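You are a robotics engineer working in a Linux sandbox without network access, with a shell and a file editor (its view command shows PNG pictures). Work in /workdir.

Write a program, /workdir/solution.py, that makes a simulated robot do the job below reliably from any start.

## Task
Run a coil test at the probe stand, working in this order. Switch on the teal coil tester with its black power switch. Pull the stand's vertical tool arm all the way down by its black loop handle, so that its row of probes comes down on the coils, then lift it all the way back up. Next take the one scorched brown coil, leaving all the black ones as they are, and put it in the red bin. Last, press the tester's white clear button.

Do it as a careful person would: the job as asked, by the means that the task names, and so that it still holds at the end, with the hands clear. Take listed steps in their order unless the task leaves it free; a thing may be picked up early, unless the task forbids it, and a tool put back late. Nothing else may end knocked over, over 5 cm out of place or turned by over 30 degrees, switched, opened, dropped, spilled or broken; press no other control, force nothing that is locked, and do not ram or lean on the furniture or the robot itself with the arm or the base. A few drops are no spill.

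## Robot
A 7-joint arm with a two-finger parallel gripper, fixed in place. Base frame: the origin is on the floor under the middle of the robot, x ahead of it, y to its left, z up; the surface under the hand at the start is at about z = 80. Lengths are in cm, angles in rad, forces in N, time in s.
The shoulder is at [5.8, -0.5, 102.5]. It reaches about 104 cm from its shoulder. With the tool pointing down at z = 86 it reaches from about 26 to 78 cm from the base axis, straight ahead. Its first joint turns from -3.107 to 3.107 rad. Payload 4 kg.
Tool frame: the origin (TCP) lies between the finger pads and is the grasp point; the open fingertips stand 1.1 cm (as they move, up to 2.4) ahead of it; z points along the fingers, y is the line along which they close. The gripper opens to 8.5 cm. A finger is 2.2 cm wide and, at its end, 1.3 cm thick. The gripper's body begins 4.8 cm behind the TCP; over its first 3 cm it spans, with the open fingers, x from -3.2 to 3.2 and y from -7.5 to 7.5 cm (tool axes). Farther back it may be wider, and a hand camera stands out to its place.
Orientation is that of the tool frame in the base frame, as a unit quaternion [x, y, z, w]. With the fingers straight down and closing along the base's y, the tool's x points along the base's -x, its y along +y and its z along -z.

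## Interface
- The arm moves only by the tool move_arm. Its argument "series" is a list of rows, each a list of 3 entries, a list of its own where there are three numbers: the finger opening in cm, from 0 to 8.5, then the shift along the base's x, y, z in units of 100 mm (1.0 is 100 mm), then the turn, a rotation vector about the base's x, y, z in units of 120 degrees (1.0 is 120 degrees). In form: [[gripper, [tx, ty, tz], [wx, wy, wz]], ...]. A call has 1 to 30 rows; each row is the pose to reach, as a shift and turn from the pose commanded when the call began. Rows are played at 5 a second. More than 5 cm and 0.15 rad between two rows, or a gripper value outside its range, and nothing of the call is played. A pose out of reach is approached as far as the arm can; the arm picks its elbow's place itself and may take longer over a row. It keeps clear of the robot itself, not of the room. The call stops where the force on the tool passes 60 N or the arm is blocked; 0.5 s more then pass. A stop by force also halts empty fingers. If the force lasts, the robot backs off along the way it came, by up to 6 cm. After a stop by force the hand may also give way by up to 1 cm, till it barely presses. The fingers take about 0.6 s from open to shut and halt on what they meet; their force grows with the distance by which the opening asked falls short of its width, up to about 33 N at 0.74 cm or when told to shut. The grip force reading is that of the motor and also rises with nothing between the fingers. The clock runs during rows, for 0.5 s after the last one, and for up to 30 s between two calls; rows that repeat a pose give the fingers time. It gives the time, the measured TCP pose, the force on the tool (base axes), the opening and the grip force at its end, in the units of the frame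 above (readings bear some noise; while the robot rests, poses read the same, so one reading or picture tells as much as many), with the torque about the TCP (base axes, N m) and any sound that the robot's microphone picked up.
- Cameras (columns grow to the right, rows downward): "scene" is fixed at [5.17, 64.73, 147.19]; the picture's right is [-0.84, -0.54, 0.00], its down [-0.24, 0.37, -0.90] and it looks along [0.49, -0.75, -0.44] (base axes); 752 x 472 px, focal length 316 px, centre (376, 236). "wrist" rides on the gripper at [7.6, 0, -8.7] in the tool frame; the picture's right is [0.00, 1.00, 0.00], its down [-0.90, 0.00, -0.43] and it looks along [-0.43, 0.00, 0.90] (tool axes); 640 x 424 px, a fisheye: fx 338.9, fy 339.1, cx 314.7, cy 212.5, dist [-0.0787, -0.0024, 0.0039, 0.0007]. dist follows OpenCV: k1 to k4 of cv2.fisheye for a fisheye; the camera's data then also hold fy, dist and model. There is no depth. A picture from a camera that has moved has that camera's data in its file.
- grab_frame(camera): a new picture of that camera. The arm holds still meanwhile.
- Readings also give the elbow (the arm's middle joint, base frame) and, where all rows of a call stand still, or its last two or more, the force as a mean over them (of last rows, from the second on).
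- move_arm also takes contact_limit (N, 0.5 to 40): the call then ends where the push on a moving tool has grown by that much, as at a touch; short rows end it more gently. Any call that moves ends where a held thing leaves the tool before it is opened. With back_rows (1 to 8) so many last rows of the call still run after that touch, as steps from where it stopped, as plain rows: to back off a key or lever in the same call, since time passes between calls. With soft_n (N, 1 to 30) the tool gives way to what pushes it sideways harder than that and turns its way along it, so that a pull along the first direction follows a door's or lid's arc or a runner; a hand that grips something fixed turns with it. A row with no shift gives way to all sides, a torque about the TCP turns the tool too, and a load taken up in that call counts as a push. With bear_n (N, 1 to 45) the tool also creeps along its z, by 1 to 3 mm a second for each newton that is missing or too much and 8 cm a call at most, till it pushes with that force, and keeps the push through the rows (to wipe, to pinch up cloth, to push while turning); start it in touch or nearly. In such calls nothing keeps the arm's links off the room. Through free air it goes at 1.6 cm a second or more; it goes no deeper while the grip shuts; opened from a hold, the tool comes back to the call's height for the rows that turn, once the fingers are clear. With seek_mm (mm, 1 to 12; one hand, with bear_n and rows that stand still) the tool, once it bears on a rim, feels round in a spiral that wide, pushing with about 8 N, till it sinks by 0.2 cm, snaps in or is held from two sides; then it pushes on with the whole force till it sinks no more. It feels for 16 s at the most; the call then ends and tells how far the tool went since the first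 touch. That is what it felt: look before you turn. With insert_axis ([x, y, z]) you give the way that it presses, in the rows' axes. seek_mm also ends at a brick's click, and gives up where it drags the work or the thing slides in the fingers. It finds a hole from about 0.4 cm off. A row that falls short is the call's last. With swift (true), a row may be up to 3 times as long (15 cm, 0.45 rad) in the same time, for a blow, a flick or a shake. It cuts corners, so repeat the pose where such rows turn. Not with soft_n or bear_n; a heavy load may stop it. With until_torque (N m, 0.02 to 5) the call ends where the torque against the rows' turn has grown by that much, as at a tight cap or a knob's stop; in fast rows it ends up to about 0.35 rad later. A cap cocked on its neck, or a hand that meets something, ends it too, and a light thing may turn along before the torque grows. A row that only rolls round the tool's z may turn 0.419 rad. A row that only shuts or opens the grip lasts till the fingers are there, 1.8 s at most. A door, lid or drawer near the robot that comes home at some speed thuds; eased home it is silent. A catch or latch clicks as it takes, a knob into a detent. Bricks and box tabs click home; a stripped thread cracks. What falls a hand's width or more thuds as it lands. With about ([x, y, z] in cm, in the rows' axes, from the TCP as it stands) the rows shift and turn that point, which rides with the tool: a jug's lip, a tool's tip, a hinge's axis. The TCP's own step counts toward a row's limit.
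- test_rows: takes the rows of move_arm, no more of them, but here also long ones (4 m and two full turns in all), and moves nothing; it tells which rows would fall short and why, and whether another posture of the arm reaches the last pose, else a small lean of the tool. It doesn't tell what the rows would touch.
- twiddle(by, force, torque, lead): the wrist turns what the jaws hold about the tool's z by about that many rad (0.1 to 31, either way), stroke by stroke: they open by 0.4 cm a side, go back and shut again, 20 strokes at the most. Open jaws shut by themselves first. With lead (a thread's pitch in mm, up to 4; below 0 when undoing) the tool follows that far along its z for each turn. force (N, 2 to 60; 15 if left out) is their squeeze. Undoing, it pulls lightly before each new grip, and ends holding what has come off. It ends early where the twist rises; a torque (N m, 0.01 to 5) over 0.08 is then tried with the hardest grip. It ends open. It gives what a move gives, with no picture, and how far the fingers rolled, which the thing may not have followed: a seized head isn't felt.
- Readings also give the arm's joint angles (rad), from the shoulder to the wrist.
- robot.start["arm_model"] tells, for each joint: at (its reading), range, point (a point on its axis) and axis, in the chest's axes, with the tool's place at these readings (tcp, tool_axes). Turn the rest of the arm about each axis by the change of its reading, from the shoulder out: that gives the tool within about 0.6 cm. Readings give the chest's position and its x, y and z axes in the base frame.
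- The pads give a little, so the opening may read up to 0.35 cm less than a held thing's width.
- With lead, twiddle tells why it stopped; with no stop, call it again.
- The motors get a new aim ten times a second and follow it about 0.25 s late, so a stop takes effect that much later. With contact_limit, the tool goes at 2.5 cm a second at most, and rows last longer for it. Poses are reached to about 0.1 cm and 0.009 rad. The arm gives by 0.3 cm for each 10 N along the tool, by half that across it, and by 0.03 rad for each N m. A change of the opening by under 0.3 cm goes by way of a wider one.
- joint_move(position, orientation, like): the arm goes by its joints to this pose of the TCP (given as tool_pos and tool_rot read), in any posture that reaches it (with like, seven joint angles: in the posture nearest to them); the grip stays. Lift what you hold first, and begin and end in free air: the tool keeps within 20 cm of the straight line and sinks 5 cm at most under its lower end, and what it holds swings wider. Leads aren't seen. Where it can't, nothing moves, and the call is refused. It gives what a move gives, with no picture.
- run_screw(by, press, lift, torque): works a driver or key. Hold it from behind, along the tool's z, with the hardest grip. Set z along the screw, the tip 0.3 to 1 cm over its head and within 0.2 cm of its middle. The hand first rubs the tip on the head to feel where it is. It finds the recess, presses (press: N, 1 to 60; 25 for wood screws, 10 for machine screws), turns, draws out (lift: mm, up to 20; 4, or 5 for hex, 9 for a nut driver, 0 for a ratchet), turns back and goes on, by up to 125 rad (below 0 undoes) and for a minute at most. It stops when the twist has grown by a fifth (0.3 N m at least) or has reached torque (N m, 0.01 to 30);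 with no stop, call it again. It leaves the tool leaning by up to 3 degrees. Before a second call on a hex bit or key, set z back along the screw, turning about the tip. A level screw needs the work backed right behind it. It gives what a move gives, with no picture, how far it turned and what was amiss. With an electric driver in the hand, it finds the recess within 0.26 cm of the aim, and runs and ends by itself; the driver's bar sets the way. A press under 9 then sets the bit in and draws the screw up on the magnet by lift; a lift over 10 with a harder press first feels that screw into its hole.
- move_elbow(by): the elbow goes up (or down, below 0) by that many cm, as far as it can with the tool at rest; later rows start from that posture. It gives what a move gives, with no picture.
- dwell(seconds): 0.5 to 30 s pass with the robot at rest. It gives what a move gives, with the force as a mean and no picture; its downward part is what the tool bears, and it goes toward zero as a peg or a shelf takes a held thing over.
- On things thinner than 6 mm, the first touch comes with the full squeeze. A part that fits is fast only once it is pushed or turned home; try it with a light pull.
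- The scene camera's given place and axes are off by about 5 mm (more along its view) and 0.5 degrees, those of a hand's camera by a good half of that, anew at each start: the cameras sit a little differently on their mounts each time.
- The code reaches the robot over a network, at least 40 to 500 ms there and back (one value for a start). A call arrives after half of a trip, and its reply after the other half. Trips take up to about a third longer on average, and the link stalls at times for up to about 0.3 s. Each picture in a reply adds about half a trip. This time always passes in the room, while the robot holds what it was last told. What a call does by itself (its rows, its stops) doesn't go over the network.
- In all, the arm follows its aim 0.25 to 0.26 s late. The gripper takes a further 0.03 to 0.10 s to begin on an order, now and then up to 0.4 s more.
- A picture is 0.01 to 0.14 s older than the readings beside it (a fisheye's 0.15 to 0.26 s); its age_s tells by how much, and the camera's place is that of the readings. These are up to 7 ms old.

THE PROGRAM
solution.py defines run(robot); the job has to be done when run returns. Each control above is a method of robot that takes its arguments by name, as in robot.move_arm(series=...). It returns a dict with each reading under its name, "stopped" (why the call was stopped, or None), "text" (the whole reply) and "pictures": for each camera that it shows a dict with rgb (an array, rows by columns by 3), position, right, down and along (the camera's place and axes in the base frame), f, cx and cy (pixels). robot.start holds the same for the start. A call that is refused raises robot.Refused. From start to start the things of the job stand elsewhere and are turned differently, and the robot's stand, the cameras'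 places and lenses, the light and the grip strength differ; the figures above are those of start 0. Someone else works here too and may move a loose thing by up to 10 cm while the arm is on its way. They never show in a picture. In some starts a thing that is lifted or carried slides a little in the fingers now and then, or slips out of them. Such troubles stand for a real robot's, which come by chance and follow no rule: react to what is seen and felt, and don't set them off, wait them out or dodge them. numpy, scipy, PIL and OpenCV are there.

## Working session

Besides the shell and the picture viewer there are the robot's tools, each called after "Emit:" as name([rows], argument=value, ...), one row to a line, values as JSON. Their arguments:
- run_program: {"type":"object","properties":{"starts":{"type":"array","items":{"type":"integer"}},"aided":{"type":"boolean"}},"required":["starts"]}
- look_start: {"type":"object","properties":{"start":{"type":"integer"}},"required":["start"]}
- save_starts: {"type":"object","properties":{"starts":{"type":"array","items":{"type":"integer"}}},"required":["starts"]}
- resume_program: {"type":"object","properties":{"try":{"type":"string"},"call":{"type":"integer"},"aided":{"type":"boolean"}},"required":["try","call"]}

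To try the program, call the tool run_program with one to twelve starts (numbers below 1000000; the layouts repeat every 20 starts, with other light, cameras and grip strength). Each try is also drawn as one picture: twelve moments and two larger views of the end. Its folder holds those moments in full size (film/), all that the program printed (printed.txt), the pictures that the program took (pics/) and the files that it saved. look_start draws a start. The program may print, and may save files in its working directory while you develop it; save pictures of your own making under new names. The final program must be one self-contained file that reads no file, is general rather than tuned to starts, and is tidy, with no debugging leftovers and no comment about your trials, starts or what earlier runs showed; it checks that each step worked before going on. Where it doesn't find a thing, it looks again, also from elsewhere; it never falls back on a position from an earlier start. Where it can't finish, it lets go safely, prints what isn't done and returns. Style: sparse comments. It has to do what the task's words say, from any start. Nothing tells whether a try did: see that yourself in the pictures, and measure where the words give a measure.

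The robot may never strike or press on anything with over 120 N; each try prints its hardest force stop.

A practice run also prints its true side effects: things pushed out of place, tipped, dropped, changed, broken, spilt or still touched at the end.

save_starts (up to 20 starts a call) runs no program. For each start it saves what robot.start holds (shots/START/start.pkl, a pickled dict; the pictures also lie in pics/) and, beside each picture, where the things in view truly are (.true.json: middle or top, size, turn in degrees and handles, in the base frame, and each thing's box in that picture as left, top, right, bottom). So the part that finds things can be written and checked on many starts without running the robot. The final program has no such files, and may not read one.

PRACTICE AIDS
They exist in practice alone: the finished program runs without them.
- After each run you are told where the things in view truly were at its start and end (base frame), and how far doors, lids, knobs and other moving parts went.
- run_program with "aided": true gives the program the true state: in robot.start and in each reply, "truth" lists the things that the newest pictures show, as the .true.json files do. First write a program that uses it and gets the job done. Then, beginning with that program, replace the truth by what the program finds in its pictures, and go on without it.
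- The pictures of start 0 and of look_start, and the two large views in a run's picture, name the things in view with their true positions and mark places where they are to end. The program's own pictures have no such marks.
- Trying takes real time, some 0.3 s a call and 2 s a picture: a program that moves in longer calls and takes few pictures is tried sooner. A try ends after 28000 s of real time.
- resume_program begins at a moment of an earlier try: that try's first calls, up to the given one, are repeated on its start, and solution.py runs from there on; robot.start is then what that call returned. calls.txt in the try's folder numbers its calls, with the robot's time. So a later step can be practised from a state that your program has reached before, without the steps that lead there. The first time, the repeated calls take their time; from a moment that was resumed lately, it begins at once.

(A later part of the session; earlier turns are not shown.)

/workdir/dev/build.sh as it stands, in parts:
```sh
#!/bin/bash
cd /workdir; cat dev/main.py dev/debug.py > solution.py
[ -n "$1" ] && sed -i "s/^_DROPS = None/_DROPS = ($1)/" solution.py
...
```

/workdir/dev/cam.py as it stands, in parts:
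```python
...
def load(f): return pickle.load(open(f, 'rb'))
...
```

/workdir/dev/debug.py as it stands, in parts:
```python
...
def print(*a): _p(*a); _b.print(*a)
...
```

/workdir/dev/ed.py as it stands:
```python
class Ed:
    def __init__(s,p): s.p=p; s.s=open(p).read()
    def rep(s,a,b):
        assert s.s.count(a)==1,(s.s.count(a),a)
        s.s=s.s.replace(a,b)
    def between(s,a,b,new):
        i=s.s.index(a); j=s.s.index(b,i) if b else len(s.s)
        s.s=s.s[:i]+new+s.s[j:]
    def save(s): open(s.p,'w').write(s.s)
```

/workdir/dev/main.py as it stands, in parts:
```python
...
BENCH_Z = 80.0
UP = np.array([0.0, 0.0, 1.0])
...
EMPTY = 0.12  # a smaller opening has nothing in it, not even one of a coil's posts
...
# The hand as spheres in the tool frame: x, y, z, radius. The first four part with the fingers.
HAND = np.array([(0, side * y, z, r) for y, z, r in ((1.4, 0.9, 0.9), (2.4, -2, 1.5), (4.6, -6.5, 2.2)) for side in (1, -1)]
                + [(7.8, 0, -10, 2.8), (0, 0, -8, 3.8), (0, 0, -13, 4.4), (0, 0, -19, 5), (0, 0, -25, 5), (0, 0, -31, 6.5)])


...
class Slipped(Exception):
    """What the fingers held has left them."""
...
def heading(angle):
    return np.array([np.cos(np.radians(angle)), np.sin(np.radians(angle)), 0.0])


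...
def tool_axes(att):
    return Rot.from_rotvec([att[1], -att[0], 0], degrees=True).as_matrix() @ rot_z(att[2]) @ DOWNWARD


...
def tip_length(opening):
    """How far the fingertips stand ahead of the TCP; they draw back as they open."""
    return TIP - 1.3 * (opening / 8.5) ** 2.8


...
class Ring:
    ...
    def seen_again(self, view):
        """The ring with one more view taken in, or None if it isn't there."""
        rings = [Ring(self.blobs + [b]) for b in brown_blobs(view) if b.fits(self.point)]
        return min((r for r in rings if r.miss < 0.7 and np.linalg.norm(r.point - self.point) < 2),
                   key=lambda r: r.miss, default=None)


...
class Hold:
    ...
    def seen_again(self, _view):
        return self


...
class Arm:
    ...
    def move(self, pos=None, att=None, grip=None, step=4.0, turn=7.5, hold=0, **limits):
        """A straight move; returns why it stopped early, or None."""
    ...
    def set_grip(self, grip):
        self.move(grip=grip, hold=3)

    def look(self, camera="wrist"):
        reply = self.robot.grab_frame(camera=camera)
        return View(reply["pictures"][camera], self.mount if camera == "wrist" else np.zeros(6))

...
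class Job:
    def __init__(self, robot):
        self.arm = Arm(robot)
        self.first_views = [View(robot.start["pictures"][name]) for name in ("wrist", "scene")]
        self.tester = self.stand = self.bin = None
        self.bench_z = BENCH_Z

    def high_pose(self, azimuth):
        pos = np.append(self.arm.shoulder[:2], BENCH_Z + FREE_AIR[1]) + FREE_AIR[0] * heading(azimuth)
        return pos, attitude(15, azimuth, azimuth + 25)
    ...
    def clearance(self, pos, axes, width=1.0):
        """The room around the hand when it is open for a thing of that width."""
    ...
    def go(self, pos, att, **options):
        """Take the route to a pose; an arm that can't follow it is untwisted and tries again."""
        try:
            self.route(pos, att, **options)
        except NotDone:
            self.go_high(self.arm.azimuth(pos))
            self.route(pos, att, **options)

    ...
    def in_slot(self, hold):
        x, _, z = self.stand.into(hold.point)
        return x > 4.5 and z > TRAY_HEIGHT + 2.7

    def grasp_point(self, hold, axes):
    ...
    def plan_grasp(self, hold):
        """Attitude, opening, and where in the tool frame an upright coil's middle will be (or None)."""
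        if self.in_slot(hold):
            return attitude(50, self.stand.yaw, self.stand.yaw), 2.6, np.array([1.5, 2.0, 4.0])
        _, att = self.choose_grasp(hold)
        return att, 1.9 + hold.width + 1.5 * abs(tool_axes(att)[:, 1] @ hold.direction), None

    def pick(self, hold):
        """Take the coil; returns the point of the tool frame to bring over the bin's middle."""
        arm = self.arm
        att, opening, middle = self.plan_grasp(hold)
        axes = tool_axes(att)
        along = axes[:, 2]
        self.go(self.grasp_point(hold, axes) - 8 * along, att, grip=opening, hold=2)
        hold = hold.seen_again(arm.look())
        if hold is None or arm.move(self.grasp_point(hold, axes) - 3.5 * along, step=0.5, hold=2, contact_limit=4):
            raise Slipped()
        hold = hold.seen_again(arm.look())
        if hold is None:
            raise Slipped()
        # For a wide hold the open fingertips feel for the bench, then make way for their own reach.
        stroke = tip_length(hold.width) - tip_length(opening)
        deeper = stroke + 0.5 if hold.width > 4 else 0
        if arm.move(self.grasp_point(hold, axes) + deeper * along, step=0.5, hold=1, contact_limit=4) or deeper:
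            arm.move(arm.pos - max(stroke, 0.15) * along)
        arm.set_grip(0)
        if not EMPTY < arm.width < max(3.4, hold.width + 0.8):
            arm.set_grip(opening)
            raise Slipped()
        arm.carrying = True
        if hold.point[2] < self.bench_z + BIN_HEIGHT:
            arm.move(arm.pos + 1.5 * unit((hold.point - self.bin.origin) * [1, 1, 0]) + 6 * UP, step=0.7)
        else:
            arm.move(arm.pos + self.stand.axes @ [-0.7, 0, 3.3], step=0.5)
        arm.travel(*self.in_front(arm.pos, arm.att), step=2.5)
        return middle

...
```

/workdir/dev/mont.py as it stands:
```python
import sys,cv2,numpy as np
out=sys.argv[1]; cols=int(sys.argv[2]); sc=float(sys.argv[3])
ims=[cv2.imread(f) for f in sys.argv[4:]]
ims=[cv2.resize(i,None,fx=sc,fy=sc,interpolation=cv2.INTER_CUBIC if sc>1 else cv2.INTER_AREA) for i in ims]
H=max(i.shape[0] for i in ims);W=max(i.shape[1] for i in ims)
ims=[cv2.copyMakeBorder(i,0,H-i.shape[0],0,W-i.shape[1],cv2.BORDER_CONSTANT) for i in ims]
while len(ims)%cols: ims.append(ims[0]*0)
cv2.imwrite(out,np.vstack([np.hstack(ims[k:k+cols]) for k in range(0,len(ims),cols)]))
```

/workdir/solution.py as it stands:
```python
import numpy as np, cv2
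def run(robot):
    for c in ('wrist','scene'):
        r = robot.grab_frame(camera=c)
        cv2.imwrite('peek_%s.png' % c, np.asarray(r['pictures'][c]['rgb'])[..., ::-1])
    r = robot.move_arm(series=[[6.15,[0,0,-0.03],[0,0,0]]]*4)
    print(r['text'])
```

View /workdir/runs/019_start647/film.png

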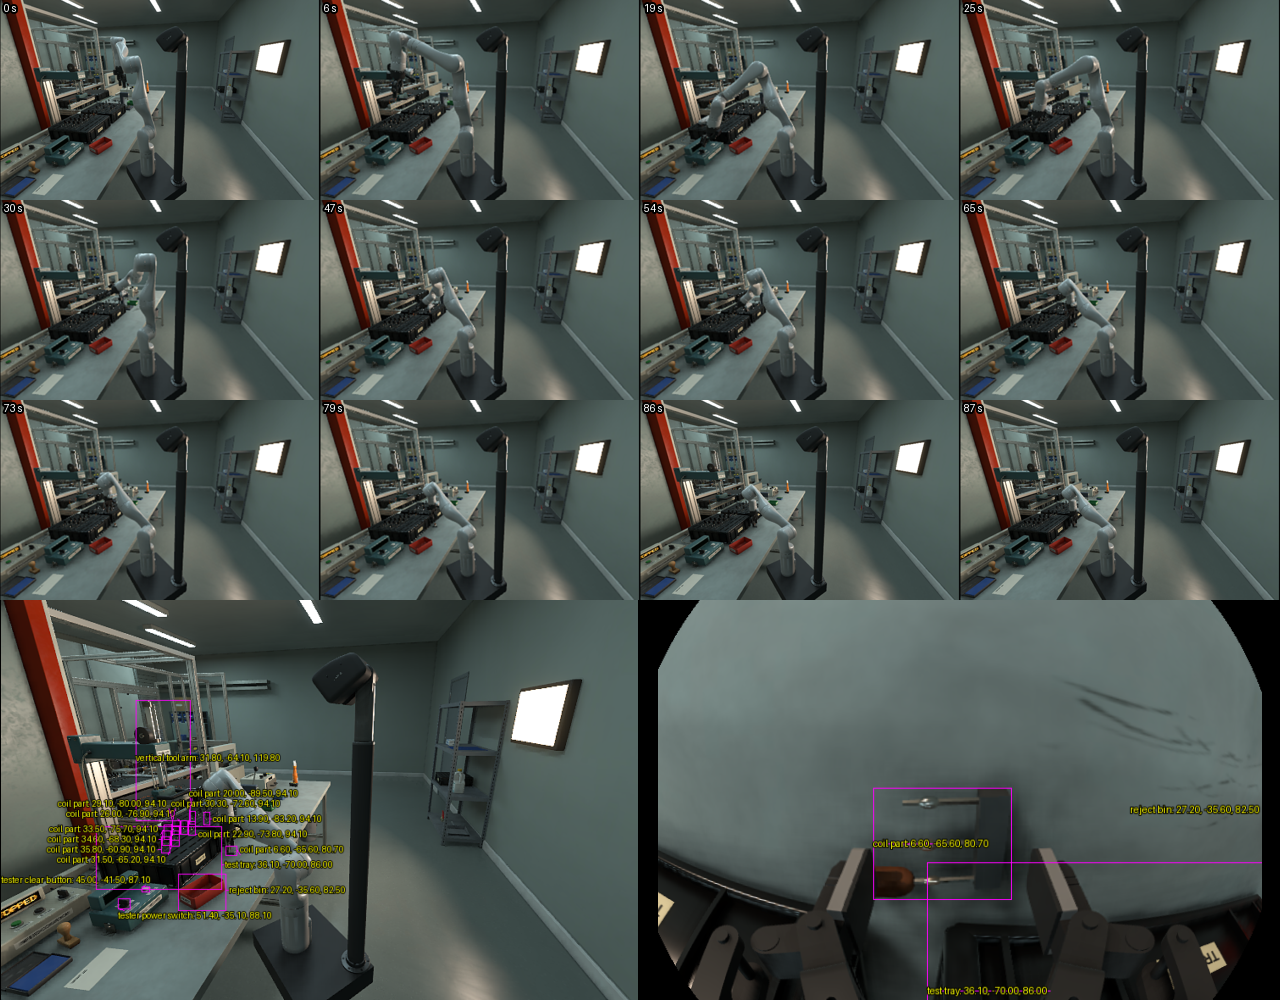

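```bash
cd /workdir && python3 - <<'EOF'
import sys
sys.path.insert(0,'dev')
from ed import Ed
e=Ed('dev/main.py')
e.rep('''HAND = np.array([(0, side * y, z, r) for y, z, r in ((1.4, 0.9, 0.9), (2.4, -2, 1.5), (4.6, -6.5, 2.2)) for side in (1, -1)]
                + [(7.8, 0, -10, 2.8), (0, 0, -8, 3.8), (0, 0, -13, 4.4), (0, 0, -19, 5), (0, 0, -25, 5), (0, 0, -31, 6.5)])
''','''HAND = np.array([(0, 1.4, 0.9, 0.9), (0, -1.4, 0.9, 0.9), (0, 2.4, -2, 1.5), (0, -2.4, -2, 1.5),
                 (0, 4.6, -6.5, 2.2), (0, -4.6, -6.5, 2.2), (7.8, 0, -10, 2.8), (0, 0, -8, 3.8),
                 (0, 0, -11, 5), (0, 0, -15, 4.6), (0, 0, -19, 5), (0, 0, -25, 5), (0, 0, -31, 6.5)])
''')
e.rep('''        self.bench_z = BENCH_Z

''','''        self.bench_z = BENCH_Z
        self.missed_grasps = 0

''')
e.between('''    def pick(self, hold):''','''        arm.carrying = True''','''    def grasp_shift(self, hold, axes):
        """After a miss the hand goes a little further to the side where it has the most room."""
        above = self.grasp_point(hold, axes) + 3 * UP
        side = max((heading(a) for a in range(0, 360, 20)), key=lambda d: self.clearance(above + d, axes, hold.width))
        return side * (0 if self.in_slot(hold) else 0.6 * (self.missed_grasps % 4))

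    def pick(self, hold):
        """Take the coil; returns the point of the tool frame to bring over the bin's middle."""
        arm = self.arm
        att, opening, middle = self.plan_grasp(hold)
        axes = tool_axes(att)
        along, shift = axes[:, 2], self.grasp_shift(hold, axes)
        self.missed_grasps += 1
        self.go(self.grasp_point(hold, axes) + shift - 8 * along, att, grip=opening, hold=2)
        hold = hold.seen_again(arm.look())
        if hold is None or arm.move(self.grasp_point(hold, axes) + shift - 3.5 * along, step=0.5, hold=2, contact_limit=4):
            raise Slipped()
        hold = hold.seen_again(arm.look())
        if hold is None:
            raise Slipped()
        # For a wide hold the open fingertips feel for the bench, then make way for their own reach.
        stroke = tip_length(hold.width) - tip_length(opening)
        deeper = stroke + 0.5 if hold.width > 4 else 0
        if arm.move(self.grasp_point(hold, axes) + shift + deeper * along, step=0.5, hold=1, contact_limit=4) or deeper:
            arm.move(arm.pos - max(stroke, 0.15) * along)
        arm.set_grip(0)
        if not EMPTY < arm.width < max(3.4, hold.width + 0.8):
            arm.set_grip(opening)
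            raise Slipped()
        self.missed_grasps = 0
''')
e.save()
EOF
cat dev/main.py dev/debug.py dev/droptest.py > solution.py && python3 -c "import solution" && echo ok; awk 'length>120{print FILENAME": "FNR": "length}' dev/main.py
```

```text
ok
dev/main.py: 288: 122
dev/main.py: 422: 122
dev/main.py: 424: 121
dev/main.py: 774: 121
dev/main.py: 936: 123
```

Emit:
run_program(starts=[620,646,647,648], aided=true)

```text
start 620: the program ran to its end; ended at 288 s after 175 calls; force stops 0; side effects: none; picture: runs/020_start620/film.png
truly, at the start (base frame, cm): tester power switch middle [61.2, 16.5, 88.1], turned to 0.0 degrees (shut 0.0, open 90.0); vertical tool arm middle [67.8, -17.9, 119.8], slid to 0.0 (shut 0.0, open 11.4); coil part middle [67.8, -24.9, 94.2], turned -90.0 degrees; reject bin middle [33.9, -50.0, 82.5], turned 78.0 degrees; tester clear button middle [61.2, 7.5, 87.1], slid to -0.0 (shut 0.0, open 0.4)
truly, at the end (base frame, cm): tester power switch middle [61.2, 16.5, 88.1], turned to 0.0 degrees (shut 0.0, open 90.0); vertical tool arm middle [67.8, -17.9, 119.8], slid to 0.0 (shut 0.0, open 11.4); coil part middle [35.6, -56.1, 84.0], turned 163.0 degrees; reject bin middle [33.7, -49.7, 82.5], turned 78.0 degrees; tester clear button middle [61.2, 7.5, 87.1], slid to -0.0 (shut 0.0, open 0.4); fifth test probe middle [68.4, -16.9, 108.0], slid to -0.0 (shut 0.0, open 0.6); sixth test probe middle [68.4, -18.8, 108.0], slid to -0.0 (shut 0.0, open 0.6); fourth test probe middle [68.4, -12.7, 108.0], slid to -0.0 (shut 0.0, open 0.6); third test probe middle [68.4, -10.8, 108.0], slid to -0.0 (shut 0.0, open 0.6); seventh test probe middle [68.4, -23.0, 108.0], slid to -0.0 (shut 0.0, open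 0.6); eighth test probe middle [68.4, -24.9, 108.0], slid to -0.0 (shut 0.0, open 0.6); coil part middle [68.4, -12.7, 94.1], turned -90.0 degrees; coil part middle [68.4, -18.8, 94.1], turned -90.0 degrees; tenth test probe middle [68.4, -31.0, 108.0], slid to -0.0 (shut 0.0, open 0.6); coil part middle [68.4, -6.6, 94.1], turned -90.0 degrees; coil part middle [72.8, -12.7, 94.1], turned -90.0 degrees
truly, parts that move: tester power switch turns from 0 (shut) to 90 (open) degrees: 0 at the start, 0 to 0 on the way, 0 at the end; vertical tool arm slides from 0 (shut) to 114 (open) mm: 0 at the start, 0 to 0 on the way, 0 at the end; tester clear button slides from 0 (shut) to 4 (open) mm: -0 at the start, -0 to -0 on the way, -0 at the end; first test probe slides from 0 (shut) to 6 (open) mm: -0 at the start, -0 to -0 on the way, -0 at the end; second test probe slides from 0 (shut) to 6 (open) mm: -0 at the start, -0 to -0 on the way, -0 at the end; third test probe slides from 0 (shut) to 6 (open) mm: -0 at the start, -0 to -0 on the way, -0 at the end; fourth test probe slides from 0 (shut) to 6 (open) mm: -0 at the start, -0 to -0 on the way, -0 at the end; infeed speed switch turns from 0 (shut) to 90 (open) degrees: 0 at the start, 0 to 0 on the way, 0 at the end
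  picked Ring w1.3 bin[-28.2, -29.3, 16.2] stand[6.4, -9.1, 16.2] grip 0.64
34 [51.14, -12.98, 100.55] stopped in row 3: the held thing left the tool; the commanded pose is now the measured one
  picked Hold w0.8 bin[-7.2, -41.2, 0.9] stand[-11.2, 6.6, 0.9] grip 0.67
drop 2 at bin [-4.1, 8.3]
66 [35.03, -60.18, 83.1] stopped in row 8: the force on the tool changed by as much as was asked; the commanded pose now lies on the ro
  picked Hold w0.8 bin[-3.1, 9.7, 0.9] stand[-25.8, -42.4, 0.9] grip 0.65
drop 3 at bin [-9.5, 3.7]
86 [42.97, -56.4, 83.11] stopped in row 9: the force on the tool changed by as much as was asked; the commanded pose now lies on the ro
  FAILED pick Ring w1.7 bin[-9.9, 4.2, 0.6] stand[-18.1, -38.4, 0.6]
  picked Ring w1.6 bin[-10.1, 4.4, 0.9] stand[-18.1, -38.4, 0.9] grip 2.16
107 [43.77, -53.66, 100.97] stopped in row 8: the held thing left the tool; the commanded pose is now the measured one
  FAILED pick Ring w1.6 bin[-5.9, 15.3, 0.2] stand[-24.4, -48.1, 0.2]
  picked Ring w1.6 bin[-6.9, 15.4, 0.3] stand[-23.5, -48.4, 0.3] grip 1.68
drop 5 at bin [-3.2, 7.6]
NOT DONE the scorched coil was not found

start 646: the program ran to its end; ended at 315 s after 158 calls; force stops 0; side effects: none; picture: runs/020_start646/film.png
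truly, at the start (base frame, cm): tester power switch middle [51.4, -42.2, 88.1], turned to 0.0 degrees (shut 0.0, open 90.0); vertical tool arm middle [31.8, -71.2, 119.8], slid to 0.0 (shut 0.0, open 11.4); coil part middle [26.8, -76.2, 94.2], turned -135.0 degrees; reject bin middle [25.8, -45.0, 82.5], turned 2.0 degrees; tester clear button middle [45.1, -48.6, 87.1], slid to -0.0 (shut 0.0, open 0.4); first test probe middle [41.6, -62.3, 108.0], slid to -0.0 (shut 0.0, open 0.6); second test probe middle [40.2, -63.6, 108.0], slid to -0.0 (shut 0.0, open 0.6)
truly, at the end (base frame, cm): tester power switch middle [51.4, -42.2, 88.1], turned to 0.0 degrees (shut 0.0, open 90.0); vertical tool arm middle [31.8, -71.2, 119.8], slid to 0.0 (shut 0.0, open 11.4); coil part middle [34.7, -48.6, 80.7], turned 2.0 degrees; reject bin middle [25.8, -45.0, 82.5], turned 3.0 degrees; coil part middle [40.3, -63.7, 94.1], turned -135.0 degrees; coil part middle [35.9, -68.1, 94.1], turned -135.0 degrees; coil part middle [43.4, -66.9, 94.1], turned -135.0 degrees; coil part middle [31.6, -72.3, 94.1], turned -135.0 degrees; coil part middle [39.1, -71.1, 94.1], turned -135.0 degrees; coil part middle [34.7, -75.5, 94.1], turned -136.0 degrees; coil part middle [46.5, -70.0, 94.1], turned -135.0 degrees; coil part middle [42.2, -74.3, 94.1], turned -136.0 degrees; coil part middle [30.4, -79.7, 94.1], turned -135.0 degrees; coil part middle [37.8, -78.6, 94.1], turned -135.0 degrees; test tray middle [36.1, -77.2, 86.0], turned -135.0 degrees; coil part middle [49.6, -73.1, 94.1], turned -136.0 degrees
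truly, parts that move: tester power switch turns from 0 (shut) to 90 (open) degrees: 0 at the start, 0 to 0 on the way, 0 at the end; vertical tool arm slides from 0 (shut) to 114 (open) mm: 0 at the start, 0 to 0 on the way, 0 at the end; tester clear button slides from 0 (shut) to 4 (open) mm: -0 at the start, -0 to -0 on the way, -0 at the end; first test probe slides from 0 (shut) to 6 (open) mm: -0 at the start, -0 to -0 on the way, -0 at the end; second test probe slides from 0 (shut) to 6 (open) mm: -0 at the start, -0 to -0 on the way, -0 at the end; third test probe slides from 0 (shut) to 6 (open) mm: -0 at the start, -0 to -0 on the way, -0 at the end; fourth test probe slides from 0 (shut) to 6 (open) mm: -0 at the start, -0 to -0 on the way, -0 at the end; fifth test probe slides from 0 (shut) to 6 (open) mm: -0 at the start, -0 to -0 on the way, -0 at the end
  picked Ring w1.3 bin[-32.1, 1.9, 16.1] stand[6.5, -9.2, 16.1] grip 0.67
drop 1 at bin [2.3, -7.5]
42 [33.93, -49.12, 87.64] stopped in row 8: the force on the tool changed by as much as was asked; the commanded pose now lies on the ro
  FAILED pick Ring w1.0 bin[-5.9, -9.8, 1.0] stand[-4.6, 17.3, 1.0]
54 [33.87, -49.27, 86.1] stopped in row 2: the force on the tool changed by as much as was asked; the commanded pose now lies on the ro
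  FAILED pick Ring w1.0 bin[-5.8, -9.8, 1.0] stand[-4.7, 17.3, 1.0]
67 [32.94, -48.88, 87.39] stopped in row 9: the force on the tool changed by as much as was asked; the commanded pose now lies on the ro
  FAILED pick Ring w1.1 bin[-5.9, -9.6, 1.0] stand[-4.7, 17.3, 1.0]
77 [32.41, -48.46, 87.47] stopped in row 9: the force on the tool changed by as much as was asked; the commanded pose now lies on the ro
  FAILED pick Ring w1.1 bin[-5.7, -9.7, 1.0] stand[-4.7, 17.3, 1.0]
87 [34.02, -49.22, 87.09] stopped in row 10: the force on the tool changed by as much as was asked; the commanded pose now lies on the r
  FAILED pick Ring w1.0 bin[-5.6, -9.6, 1.1] stand[-4.7, 17.3, 1.1]
101 [34.47, -49.85, 84.31] stopped in row 7: the force on the tool changed by as much as was asked; the commanded pose now lies on the ro
  FAILED pick Ring w1.0 bin[-5.6, -9.6, 1.2] stand[-4.8, 17.3, 1.2]
115 [31.38, -45.93, 86.64] stopped in row 10: the force on the tool changed by as much as was asked; the commanded pose now lies on the r
  FAILED pick Hold w4.2 bin[-2.2, -8.5, 0.9] stand[-7.8, 18.6, 0.9]
125 [31.25, -45.56, 86.64] stopped in row 10: the force on the tool changed by as much as was asked; the commanded pose now lies on the r
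  FAILED pick Hold w4.2 bin[-2.0, -8.4, 0.9] stand[-7.9, 18.7, 0.9]
137 [32.94, -47.05, 84.57] stopped in row 6: the force on the tool changed by as much as was asked; the commanded pose now lies on the ro
  FAILED pick Hold w4.2 bin[-1.9, -8.1, 0.9] stand[-7.8, 18.5, 0.9]
152 [33.37, -46.6, 83.22] stopped in row 8: the force on the tool changed by as much as was asked; the commanded pose now lies on the ro
  FAILED pick Hold w4.2 bin[-1.9, -8.1, 0.9] stand[-8.0, 18.7, 0.9]
out of attempts

start 647: the program ran to its end; ended at 303 s after 158 calls; force stops 0; side effects: reject bin was pushed out of place; picture: runs/020_start647/film.png
truly, at the start (base frame, cm): tester power switch middle [51.4, -35.1, 88.1], turned to 0.0 degrees (shut 0.0, open 90.0); vertical tool arm middle [31.8, -64.1, 119.8], slid to 0.0 (shut 0.0, open 11.4); coil part middle [26.8, -69.1, 94.2], turned -135.0 degrees; reject bin middle [27.2, -35.6, 82.5], turned 114.0 degrees; tester clear button middle [45.0, -41.5, 87.1], slid to -0.0 (shut 0.0, open 0.4); seventh test probe middle [28.6, -68.1, 108.0], slid to -0.0 (shut 0.0, open 0.6); eighth test probe middle [27.2, -69.5, 108.0], slid to -0.0 (shut 0.0, open 0.6); ninth test probe middle [24.3, -72.4, 108.0], slid to -0.0 (shut 0.0, open 0.6); tenth test probe middle [22.9, -73.8, 108.0], slid to -0.0 (shut 0.0, open 0.6)
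truly, at the end (base frame, cm): tester power switch middle [51.4, -35.1, 88.1], turned to 0.0 degrees (shut 0.0, open 90.0); vertical tool arm middle [31.8, -64.1, 119.8], slid to 0.0 (shut 0.0, open 11.4); coil part middle [13.1, -42.3, 81.1], turned 4.0 degrees; reject bin middle [15.0, -44.2, 82.5], turned 178.0 degrees; tester clear button middle [45.0, -41.5, 87.1], slid to -0.0 (shut 0.0, open 0.4); coil part middle [35.8, -61.0, 94.1], turned -135.0 degrees; coil part middle [31.5, -65.3, 94.1], turned -135.0 degrees; coil part middle [40.2, -56.7, 94.1], turned -135.0 degrees; first test probe middle [41.5, -55.2, 108.0], slid to -0.0 (shut 0.0, open 0.6); coil part middle [22.9, -73.8, 94.1], turned -135.0 degrees; coil part middle [39.0, -64.1, 94.1], turned -135.0 degrees; coil part middle [34.7, -68.4, 94.1], turned -136.0 degrees; coil part middle [43.3, -59.8, 94.1], turned -135.0 degrees; coil part middle [30.3, -72.7, 94.1], turned -135.0 degrees; coil part middle [7.8, -76.8, 94.1], turned -135.0 degrees; coil part middle [26.0, -77.0, 94.1], turned -135.0 degrees
truly, parts that move: tester power switch turns from 0 (shut) to 90 (open) degrees: 0 at the start, 0 to 0 on the way, 0 at the end; vertical tool arm slides from 0 (shut) to 114 (open) mm: 0 at the start, 0 to 0 on the way, 0 at the end; tester clear button slides from 0 (shut) to 4 (open) mm: -0 at the start, -0 to -0 on the way, -0 at the end; seventh test probe slides from 0 (shut) to 6 (open) mm: -0 at the start, -0 to -0 on the way, -0 at the end; eighth test probe slides from 0 (shut) to 6 (open) mm: -0 at the start, -0 to -0 on the way, -0 at the end; ninth test probe slides from 0 (shut) to 6 (open) mm: -0 at the start, -0 to -0 on the way, -0 at the end; tenth test probe slides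 from 0 (shut) to 6 (open) mm: -0 at the start, -0 to -0 on the way, -0 at the end; infeed speed switch turns from 0 (shut) to 90 (open) degrees: 0 at the start, 0 to 0 on the way, 0 at the end
  picked Ring w1.3 bin[-15.9, -30.2, 16.1] stand[6.5, -9.1, 16.1] grip 0.63
drop 1 at bin [-25.3, -17.2]
44 [6.61, -62.73, 81.84] stopped in row 10: the force on the tool changed by as much as was asked; the commanded pose now lies on the r
  picked Hold w4.2 bin[-29.9, -16.8, 0.9] stand[-11.5, -17.0, 0.9] grip 4.26
drop 2 at bin [10.0, 0.0]
63 [34.57, -31.21, 83.5] stopped in row 7: the force on the tool changed by as much as was asked; the commanded pose now lies on the ro
  picked Hold w0.8 bin[8.3, 0.8, 0.9] stand[-14.4, 24.9, 0.9] grip 0.65
69 [30.24, -43.14, 95.67] stopped in row 3: the force on the tool changed by as much as was asked; the commanded pose now lies on the ro
drop 3 at bin [-0.4, -8.4]
80 [30.04, -41.37, 87.45] stopped in row 9: the force on the tool changed by as much as was asked; the commanded pose now lies on the ro
  FAILED pick Hold w0.8 bin[0.7, -6.9, 0.9] stand[-9.9, 15.1, 0.9]
90 [29.76, -40.73, 87.2] stopped in row 9: the force on the tool changed by as much as was asked; the commanded pose now lies on the ro
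  FAILED pick Hold w0.8 bin[0.7, -6.9, 0.9] stand[-9.9, 15.1, 0.9]
102 [30.0, -40.33, 82.88] stopped in row 8: the force on the tool changed by as much as was asked; the commanded pose now lies on the ro
  picked Hold w0.8 bin[0.8, -6.7, 0.9] stand[-9.9, 15.1, 0.9] grip 0.97
drop 4 at bin [-9.4, -4.5]
123 [23.86, -40.4, 81.86] stopped in row 10: the force on the tool changed by as much as was asked; the commanded pose now lies on the r
  picked Hold w4.2 bin[4.1, -8.8, 0.9] stand[-15.3, 11.0, 0.9] grip 4.24
drop 5 at bin [-1.1, 7.3]
142 [4.78, -44.94, 83.1] stopped in row 8: the force on the tool changed by as much as was asked; the commanded pose now lies on the ro
  picked Hold w0.8 bin[-1.2, 10.2, 0.9] stand[-25.5, -5.8, 0.9] grip 0.64
IN BIN

start 648: the program ran to its end; ended at 203 s after 125 calls; force stops 0; side effects: none; picture: runs/020_start648/film.png
truly, at the start (base frame, cm): tester power switch middle [54.9, -38.7, 88.1], turned to 0.0 degrees (shut 0.0, open 90.0); vertical tool arm middle [35.3, -67.7, 119.8], slid to 0.0 (shut 0.0, open 11.4); coil part middle [30.3, -72.6, 94.2], turned -135.0 degrees; reject bin middle [12.9, -58.6, 82.5], turned 16.0 degrees; tester clear button middle [48.6, -45.0, 87.1], slid to -0.0 (shut 0.0, open 0.4)
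truly, at the end (base frame, cm): tester power switch middle [54.9, -38.7, 88.1], turned to 0.0 degrees (shut 0.0, open 90.0); vertical tool arm middle [35.3, -67.7, 119.8], slid to 0.0 (shut 0.0, open 11.4); coil part middle [21.1, -53.3, 80.7], turned -137.0 degrees; reject bin middle [13.0, -58.6, 82.5], turned 16.0 degrees; tester clear button middle [48.6, -45.0, 87.1], slid to -0.0 (shut 0.0, open 0.4); tenth test probe middle [26.4, -77.4, 108.0], slid to -0.0 (shut 0.0, open 0.6); ninth test probe middle [27.8, -76.0, 108.0], slid to -0.0 (shut 0.0, open 0.6); coil part middle [11.3, -80.3, 94.1], turned -135.0 degrees; coil part middle [26.4, -77.3, 94.1], turned -135.0 degrees; sixth test probe middle [35.1, -68.7, 108.0], slid to -0.0 (shut 0.0, open 0.6); coil part middle [6.9, -84.6, 94.1], turned -136.0 degrees; fifth test probe middle [36.5, -67.4, 108.0], slid to -0.0 (shut 0.0, open 0.6); coil part middle [17.4, -86.7, 94.1], turned -136.0 degrees; coil part middle [29.5, -80.4, 94.1], turned -135.0 degrees; coil part middle [35.0, -68.7, 94.1], turned -135.0 degrees; coil part middle [33.8, -76.2, 94.1], turned -135.0 degrees
truly, parts that move: tester power switch turns from 0 (shut) to 90 (open) degrees: 0 at the start, 0 to 0 on the way, 0 at the end; vertical tool arm slides from 0 (shut) to 114 (open) mm: 0 at the start, 0 to 0 on the way, 0 at the end; tester clear button slides from 0 (shut) to 4 (open) mm: -0 at the start, -0 to -0 on the way, -0 at the end; first test probe slides from 0 (shut) to 6 (open) mm: -0 at the start, -0 to -0 on the way, -0 at the end; second test probe slides from 0 (shut) to 6 (open) mm: -0 at the start, -0 to -0 on the way, -0 at the end; third test probe slides from 0 (shut) to 6 (open) mm: -0 at the start,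 -0 to -0 on the way, -0 at the end; fourth test probe slides from 0 (shut) to 6 (open) mm: -0 at the start, -0 to -0 on the way, -0 at the end; fifth test probe slides from 0 (shut) to 6 (open) mm: -0 at the start, -0 to -0 on the way, -0 at the end
  picked Ring w1.2 bin[-17.7, -12.2, 16.1] stand[6.3, -9.1, 16.1] grip 0.64
drop 1 at bin [6.7, 7.8]
47 [3.62, -60.51, 83.12] stopped in row 8: the force on the tool changed by as much as was asked; the commanded pose now lies on the ro
  picked Hold w0.8 bin[0.8, 9.5, 0.9] stand[-20.4, -17.5, 0.9] grip 0.63
drop 2 at bin [6.9, 7.9]
66 [0.43, -56.32, 83.13] stopped in row 8: the force on the tool changed by as much as was asked; the commanded pose now lies on the ro
  picked Hold w0.8 bin[5.7, 11.3, 0.9] stand[-25.6, -16.8, 0.9] grip 0.66
drop 3 at bin [-0.5, -7.7]
86 [24.34, -51.31, 82.98] stopped in row 8: the force on the tool changed by as much as was asked; the commanded pose now lies on the ro
  picked Hold w0.8 bin[3.8, -12.8, 0.9] stand[-12.4, 3.4, 0.9] grip 0.68
drop 4 at bin [3.7, -8.4]
NOT DONE the scorched coil was not found
```

```bash
cd /workdir && grep -n "" runs/020_start647/log.txt | sed -n '/^[0-9]*:59 /,/^[0-9]*:76 /p' | cut -c1-230; echo ......; grep "truth reject" runs/020_start647/log.txt | uniq -c; echo; grep -n "" runs/020_start648/log.txt | sed -n '/drop 4/,$p' | grep -v "truth rej" | cut -c1-230 | head -60
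```

```text
139:59 t115.8 9 [34.45, -31.22, 90.47] [ 0. -0. 23.] F [0.1, 0.0, -0.2] w 3.09 q [-0.46, 0.46, 0.53, 1.82, -0.28, 0.94, -1.63] 
140:60 picture wrist
141:      truth coil part [35.0, -28.7, 80.7] -51.0 84
142:      truth reject bin [27.2, -35.6, 82.5] 114.0 0
143:61 t119.2 11 [34.47, -31.24, 85.93] [ 0. -0. 23.] F [-0.1, -0.2, 0.3] w 3.09 q [-0.48, 0.53, 0.5, 1.88, -0.34, 0.81, -1.58] 
144:62 picture wrist
145:      truth coil part [35.0, -28.7, 80.7] -51.0 84
146:      truth reject bin [27.2, -35.6, 82.5] 114.0 0
147:63 t121.9 8 [34.57, -31.21, 83.5] [ 0. -0. 23.] F [-0.5, 0.7, 1.5] w 3.09 q [-0.5, 0.58, 0.48, 1.9, -0.38, 0.75, -1.55] STOP stopped in row 7: the force on the tool changed by as much as was asked; the commanded pos
148:64 t122.9 1 [34.56, -31.19, 83.61] [ 0. -0. 23.] F [-0.5, 0.9, 0.2] w 3.09 q [-0.5, 0.57, 0.48, 1.9, -0.38, 0.75, -1.55] 
149:65 t124.9 4 [34.57, -31.19, 83.61] [ 0. -0. 23.] F [0.1, -0.2, 0.0] w 0.67 q [-0.5, 0.57, 0.48, 1.9, -0.38, 0.75, -1.55] 
150:66 t127.5 9 [35.89, -30.48, 89.68] [ 0. -0. 23.] F [-0.4, -0.1, -0.5] w 0.65 q [-0.42, 0.48, 0.54, 1.82, -0.3, 0.92, -1.65] 
151:67 t129.3 5 [35.05, -29.61, 101.98] [ 0. -0. 23.] F [0.2, 0.0, -0.5] w 0.65 q [-0.35, 0.3, 0.6, 1.63, -0.18, 1.26, -1.76] 
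152:  picked Hold w0.8 bin[8.3, 0.8, 0.9] stand[-14.4, 24.9, 0.9] grip 0.65
153:68 t131.9 9 [30.14, -43.11, 97.73] [  0.  -0. -40.] F [-1.0, -0.2, -0.7] w 0.65 q [-0.56, 0.58, 0.84, 1.45, -0.44, 1.3, -2.4] 
154:69 t133.9 6 [30.24, -43.14, 95.67] [  0.  -0. -40.] F [-0.2, 0.9, 0.2] w 0.65 q [-0.56, 0.61, 0.83, 1.49, -0.46, 1.25, -2.38] STOP stopped in row 3: the force on the tool changed by as much as was asked; the commanded pos
155:70 t135.7 4 [30.25, -43.14, 95.67] [  0.  -0. -40.] F [-0.0, 0.3, -0.0] w 3.19 q [-0.56, 0.61, 0.83, 1.49, -0.46, 1.25, -2.38] 
156:71 t136.7 1 [30.23, -43.07, 97.85] [  0.  -0. -40.] F [0.2, -0.9, 0.2] w 3.19 q [-0.56, 0.58, 0.85, 1.45, -0.44, 1.3, -2.4] 
157:drop 3 at bin [-0.4, -8.4]
158:72 t138.6 5 [27.83, -35.79, 101.54] [ -0.   0. -39.] F [-0.4, 0.2, 0.4] w 3.19 q [-0.38, 0.38, 0.92, 1.63, -0.31, 1.29, -2.47] 
159:73 picture wrist
160:      truth coil part [32.9, -43.0, 80.7] 101.0 84
161:      truth reject bin [27.2, -35.5, 82.5] 114.0 0
162:    find_bin (1.14, Frame([ 27.2  -35.3   79.93], 24.0)) [0.3s]
163:    bin_holds_coil False [0.0s]
164:74 t140.9 4 [32.35, -38.7, 101.59] [ -0.   0. -41.] F [0.8, -0.2, 0.2] w 3.19 q [-0.42, 0.5, 0.89, 1.46, -0.39, 1.37, -2.52] 
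165:75 picture wrist
166:      truth coil part [32.9, -43.0, 80.7] 101.0 84
167:      truth reject bin [27.2, -35.5, 82.5] 114.0 0
168:76 t143.2 5 [26.52, -45.55, 101.47] [ -0.  -0. -41.] F [-0.4, -0.4, 0.1] w 3.19 q [-0.65, 0.57, 0.87, 1.35, -0.43, 1.42, -2.34] 
......
     21       truth reject bin [27.2, -35.6, 82.5] 114.0 0
      8       truth reject bin [27.2, -35.5, 82.5] 114.0 0
      5       truth reject bin [27.3, -35.7, 82.5] 114.0 0
     15       truth reject bin [15.0, -44.2, 82.5] 178.0 0

200:drop 4 at bin [3.7, -8.4]
201:95 t168.5 20 [14.51, -58.38, 100.95] [ -0.   0. -33.] F [0.3, 0.0, 0.2] w 3.21 q [-1.16, 0.76, 0.64, 0.94, -0.42, 1.55, -2.06] 
202:96 t170.3 6 [13.37, -59.33, 101.62] [ -0.  -0. -63.] F [-0.2, 0.0, 0.1] w 3.21 q [-1.16, 0.8, 0.74, 0.88, -0.5, 1.61, -2.53] 
203:97 picture wrist
204:      truth coil part [21.1, -53.3, 80.7] -137.0 84
206:    find_bin (1.11, Frame([ 13.  -58.7  80. ], 106.0)) [0.3s]
207:    bin_holds_coil False [0.0s]
208:98 t172.6 6 [24.24, -51.01, 101.52] [ -0.   0. -55.] F [0.2, 0.2, -0.0] w 3.21 q [-0.85, 0.65, 0.75, 1.17, -0.42, 1.48, -2.57] 
209:99 picture wrist
210:      truth coil part [21.1, -53.3, 80.7] -137.0 84
212:100 t174.4 5 [16.81, -56.2, 101.52] [ -0.   0. -55.] F [-0.6, -0.1, -0.2] w 3.21 q [-1.06, 0.73, 0.74, 1.02, -0.46, 1.55, -2.44] 
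213:101 picture wrist
214:      truth coil part [21.1, -53.3, 80.7] -137.0 84
216:    find_rings () [0.0s]
217:102 t176.4 6 [14.93, -41.93, 101.61] [ -0.   0. -64.] F [-0.4, 1.0, 0.4] w 3.21 q [-0.76, 0.39, 0.87, 1.59, -0.3, 1.31, -2.59] 
218:103 picture wrist
219:      truth coil part [21.1, -53.3, 80.7] -137.0 84
221:104 t178.2 5 [6.66, -45.82, 101.63] [  0.   0. -64.] F [-0.3, -0.3, 0.3] w 3.21 q [-1.01, 0.46, 0.84, 1.5, -0.35, 1.34, -2.38] 
222:105 picture wrist
223:      truth coil part [21.1, -53.3, 80.7] -137.0 84
225:    find_rings () [0.0s]
226:106 t181.5 12 [25.09, -58.19, 107.58] [ 35. -35. -45.] F [0.7, -0.1, -0.2] w 8.52 q [-1.15, 0.35, 0.49, 1.74, -1.22, 0.78, -1.57] 
227:107 picture wrist
228:      truth coil part [21.1, -53.3, 80.7] -137.0 84
230:108 t183.3 5 [18.83, -64.48, 107.56] [ 35. -35. -45.] F [-0.4, -0.4, 0.1] w 8.52 q [-1.32, 0.5, 0.52, 1.53, -1.23, 0.97, -1.56] 
231:109 picture wrist
232:      truth coil part [21.1, -53.3, 80.7] -137.0 84
234:    find_rings (ring([  67.35 -147.36   80.28] miss 0.10 dir -60 (blob[214 212], blob[239 212])), ring([  46.89 -106.34  112.26] miss 0.25 dir -63 (blob[214 322], blob[260 322])), ring([  73.28 -156.2   116.97] miss 0.24 dir -
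235:110 t185.6 7 [32.97, -50.36, 107.6] [ 35. -35. -45.] F [0.2, 0.4, -0.1] w 8.52 q [-0.91, 0.2, 0.44, 1.93, -1.19, 0.52, -1.69] 
236:111 picture wrist
237:      truth coil part [21.1, -53.3, 80.7] -137.0 84
239:112 t187.4 5 [26.63, -56.63, 107.61] [ 35. -35. -45.] F [-0.4, -0.2, -0.3] w 8.52 q [-1.09, 0.32, 0.51, 1.79, -1.22, 0.74, -1.59] 
240:113 picture wrist
241:      truth coil part [21.1, -53.3, 80.7] -137.0 84
243:    find_rings (ring([  71.79 -157.     81.97] miss 0.39 dir -65 (blob[183 223], blob[208 224]))) [0.1s]
244:114 t190.6 11 [11.87, -61.12, 101.24] [  0. -10. -69.] F [-0.3, 0.1, 0.2] w 8.52 q [-1.08, 0.72, 0.83, 1.1, -0.55, 1.35, -2.54] 
245:115 picture wrist
246:      truth coil part [21.1, -53.3, 80.7] -137.0 84
248:116 t192.4 5 [3.31, -64.42, 101.72] [  0. -10. -69.] F [-0.4, -0.0, 0.3] w 8.52 q [-1.3, 0.79, 0.8, 0.93, -0.6, 1.43, -2.43] 
249:117 picture wrist
250:      truth coil part [21.1, -53.3, 80.7] -137.0 84
252:    find_rings () [0.0s]
253:118 t195.8 13 [36.32, -37.02, 101.59] [ -0.  -0. -36.] F [0.4, 0.4, -0.1] w 8.52 q [-0.42, 0.49, 0.75, 1.42, -0.33, 1.36, -2.59] 
254:119 picture wrist
255:      truth coil part [21.1, -53.3, 80.7] -137.0 84
257:120 t197.6 5 [31.16, -44.45, 101.66] [ -0.  -0. -36.] F [-0.1, -0.7, 0.3] w 8.52 q [-0.64, 0.57, 0.74, 1.3, -0.37, 1.42, -2.41] 
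258:121 picture wrist
259:      truth coil part [21.1, -53.3, 80.7] -137.0 84
261:    find_rings () [0.0s]
262:122 t200.5 10 [20.28, -63.09, 107.57] [ 35. -35. -45.] F [-0.0, -0.6, 0.5] w 8.52 q [-1.29, 0.46, 0.5, 1.58, -1.22, 0.92, -1.56] 
263:123 picture wrist
264:      truth coil part [21.1, -53.3, 80.7] -137.0 84
266:124 t202.5 5 [13.78, -69.46, 107.49] [ 35. -35. -45.] F [-0.4, 0.0, -0.1] w 8.52 q [-1.46, 0.62, 0.51, 1.31, -1.22, 1.09, -1.59] 
267:125 picture wrist
268:      truth coil part [21.1, -53.3, 80.7] -137.0 84
270:    find_rings (ring([  45.52 -107.77  123.76] miss 0.14 dir -71 (blob[241 382], blob[291 384]))) [0.1s]
271:NOT DONE the scorched coil was not found
```

```bash
cd /workdir && grep -n "" runs/020_start647/log.txt | sed -n '/^[0-9]*:100 /,/^[0-9]*:112 /p' | cut -c1-200; python3 - <<'EOF'
import json,glob,numpy as np
for f in sorted(glob.glob('/workdir/runs/020_start648/pics/*wrist.json'))[-16:]:
    d=json.load(open(f)); print(f[-14:], np.round(d['position'],0))
EOF
```

```text
242:100 t186.2 12 [29.64, -40.31, 86.08] [ 5.  0. 12.] F [0.2, -0.1, -0.2] w 2.7 q [-0.73, 0.6, 0.56, 1.77, -0.51, 0.88, -1.41] 
243:101 picture wrist
244:      truth coil part [32.9, -43.0, 80.7] 101.0 84
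245:      truth reject bin [27.3, -35.7, 82.5] 114.0 0
246:102 t189.2 8 [30.0, -40.33, 82.88] [ 5.  0. 12.] F [-0.8, -0.3, 1.1] w 2.7 q [-0.74, 0.66, 0.52, 1.79, -0.56, 0.81, -1.37] STOP stopped in row 8: the force on the tool changed by as much as was as
247:103 t190.2 1 [29.99, -40.33, 82.99] [ 5.  0. 12.] F [0.3, -0.1, -0.2] w 2.7 q [-0.74, 0.65, 0.52, 1.79, -0.55, 0.81, -1.38] 
248:104 t196.6 4 [29.99, -40.32, 83.0] [ 5.  0. 12.] F [0.4, 0.0, 0.4] w 0.97 q [-0.74, 0.66, 0.52, 1.79, -0.55, 0.81, -1.38] 
249:105 t199.2 9 [30.76, -41.41, 88.89] [ 5.  1. 12.] F [-1.7, 3.6, -2.1] w 0.97 q [-0.71, 0.59, 0.58, 1.67, -0.48, 0.99, -1.46] 
250:106 t201.2 6 [26.9, -37.84, 101.87] [ 5.  0. 12.] F [0.9, 0.0, -0.4] w 0.97 q [-0.63, 0.33, 0.68, 1.62, -0.3, 1.25, -1.56] 
251:  picked Hold w0.8 bin[0.8, -6.7, 0.9] stand[-9.9, 15.1, 0.9] grip 0.97
252:107 t204.2 11 [20.41, -43.42, 97.79] [-0.  0. 89.] F [0.1, 0.1, 0.1] w 0.97 q [-0.97, 0.43, 0.42, 1.57, -0.18, 1.19, -0.16] 
253:108 t208.3 6 [20.44, -43.45, 89.82] [-0.  0. 89.] F [0.5, -0.9, -0.6] w 0.97 q [-0.99, 0.52, 0.39, 1.7, -0.23, 0.97, -0.12] 
254:109 t210.1 4 [20.43, -43.44, 89.82] [-0.  0. 89.] F [0.1, -0.0, -0.2] w 3.52 q [-0.99, 0.52, 0.39, 1.7, -0.23, 0.97, -0.12] 
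255:110 t211.3 2 [20.54, -43.27, 97.86] [ 0. -0. 89.] F [0.1, 1.0, -0.2] w 3.52 q [-0.96, 0.42, 0.42, 1.58, -0.18, 1.18, -0.16] 
256:drop 4 at bin [-9.4, -4.5]
257:111 t215.9 19 [27.8, -36.01, 101.59] [ -0.  -0. -38.] F [-0.1, -0.3, -0.1] w 3.52 q [-0.38, 0.38, 0.92, 1.63, -0.31, 1.29, -2.46] 
258:112 picture wrist
106_wrist.json [ 23. -58.  95.]
120_wrist.json [ 10. -53. 110.]
123_wrist.json [ 20. -45. 110.]
125_wrist.json [ 13. -50. 110.]
127_wrist.json [ 12. -35. 110.]
129_wrist.json [  3. -39. 110.]
131_wrist.json [ 17. -50. 107.]
134_wrist.json [ 11. -56. 107.]
136_wrist.json [ 25. -42. 107.]
138_wrist.json [ 19. -48. 107.]
140_wrist.json [  9. -53. 109.]
142_wrist.json [  1. -56. 109.]
145_wrist.json [ 30. -33. 110.]
147_wrist.json [ 25. -40. 110.]
149_wrist.json [ 12. -55. 107.]
151_wrist.json [  6. -61. 107.]
```

```bash
cd /workdir && P=runs/020_start648/pics; python3 dev/mont.py /tmp/m.png 2 1 $P/120_wrist.png $P/123_wrist.png $P/125_wrist.png $P/147_wrist.png
```

```text
(no output)
```

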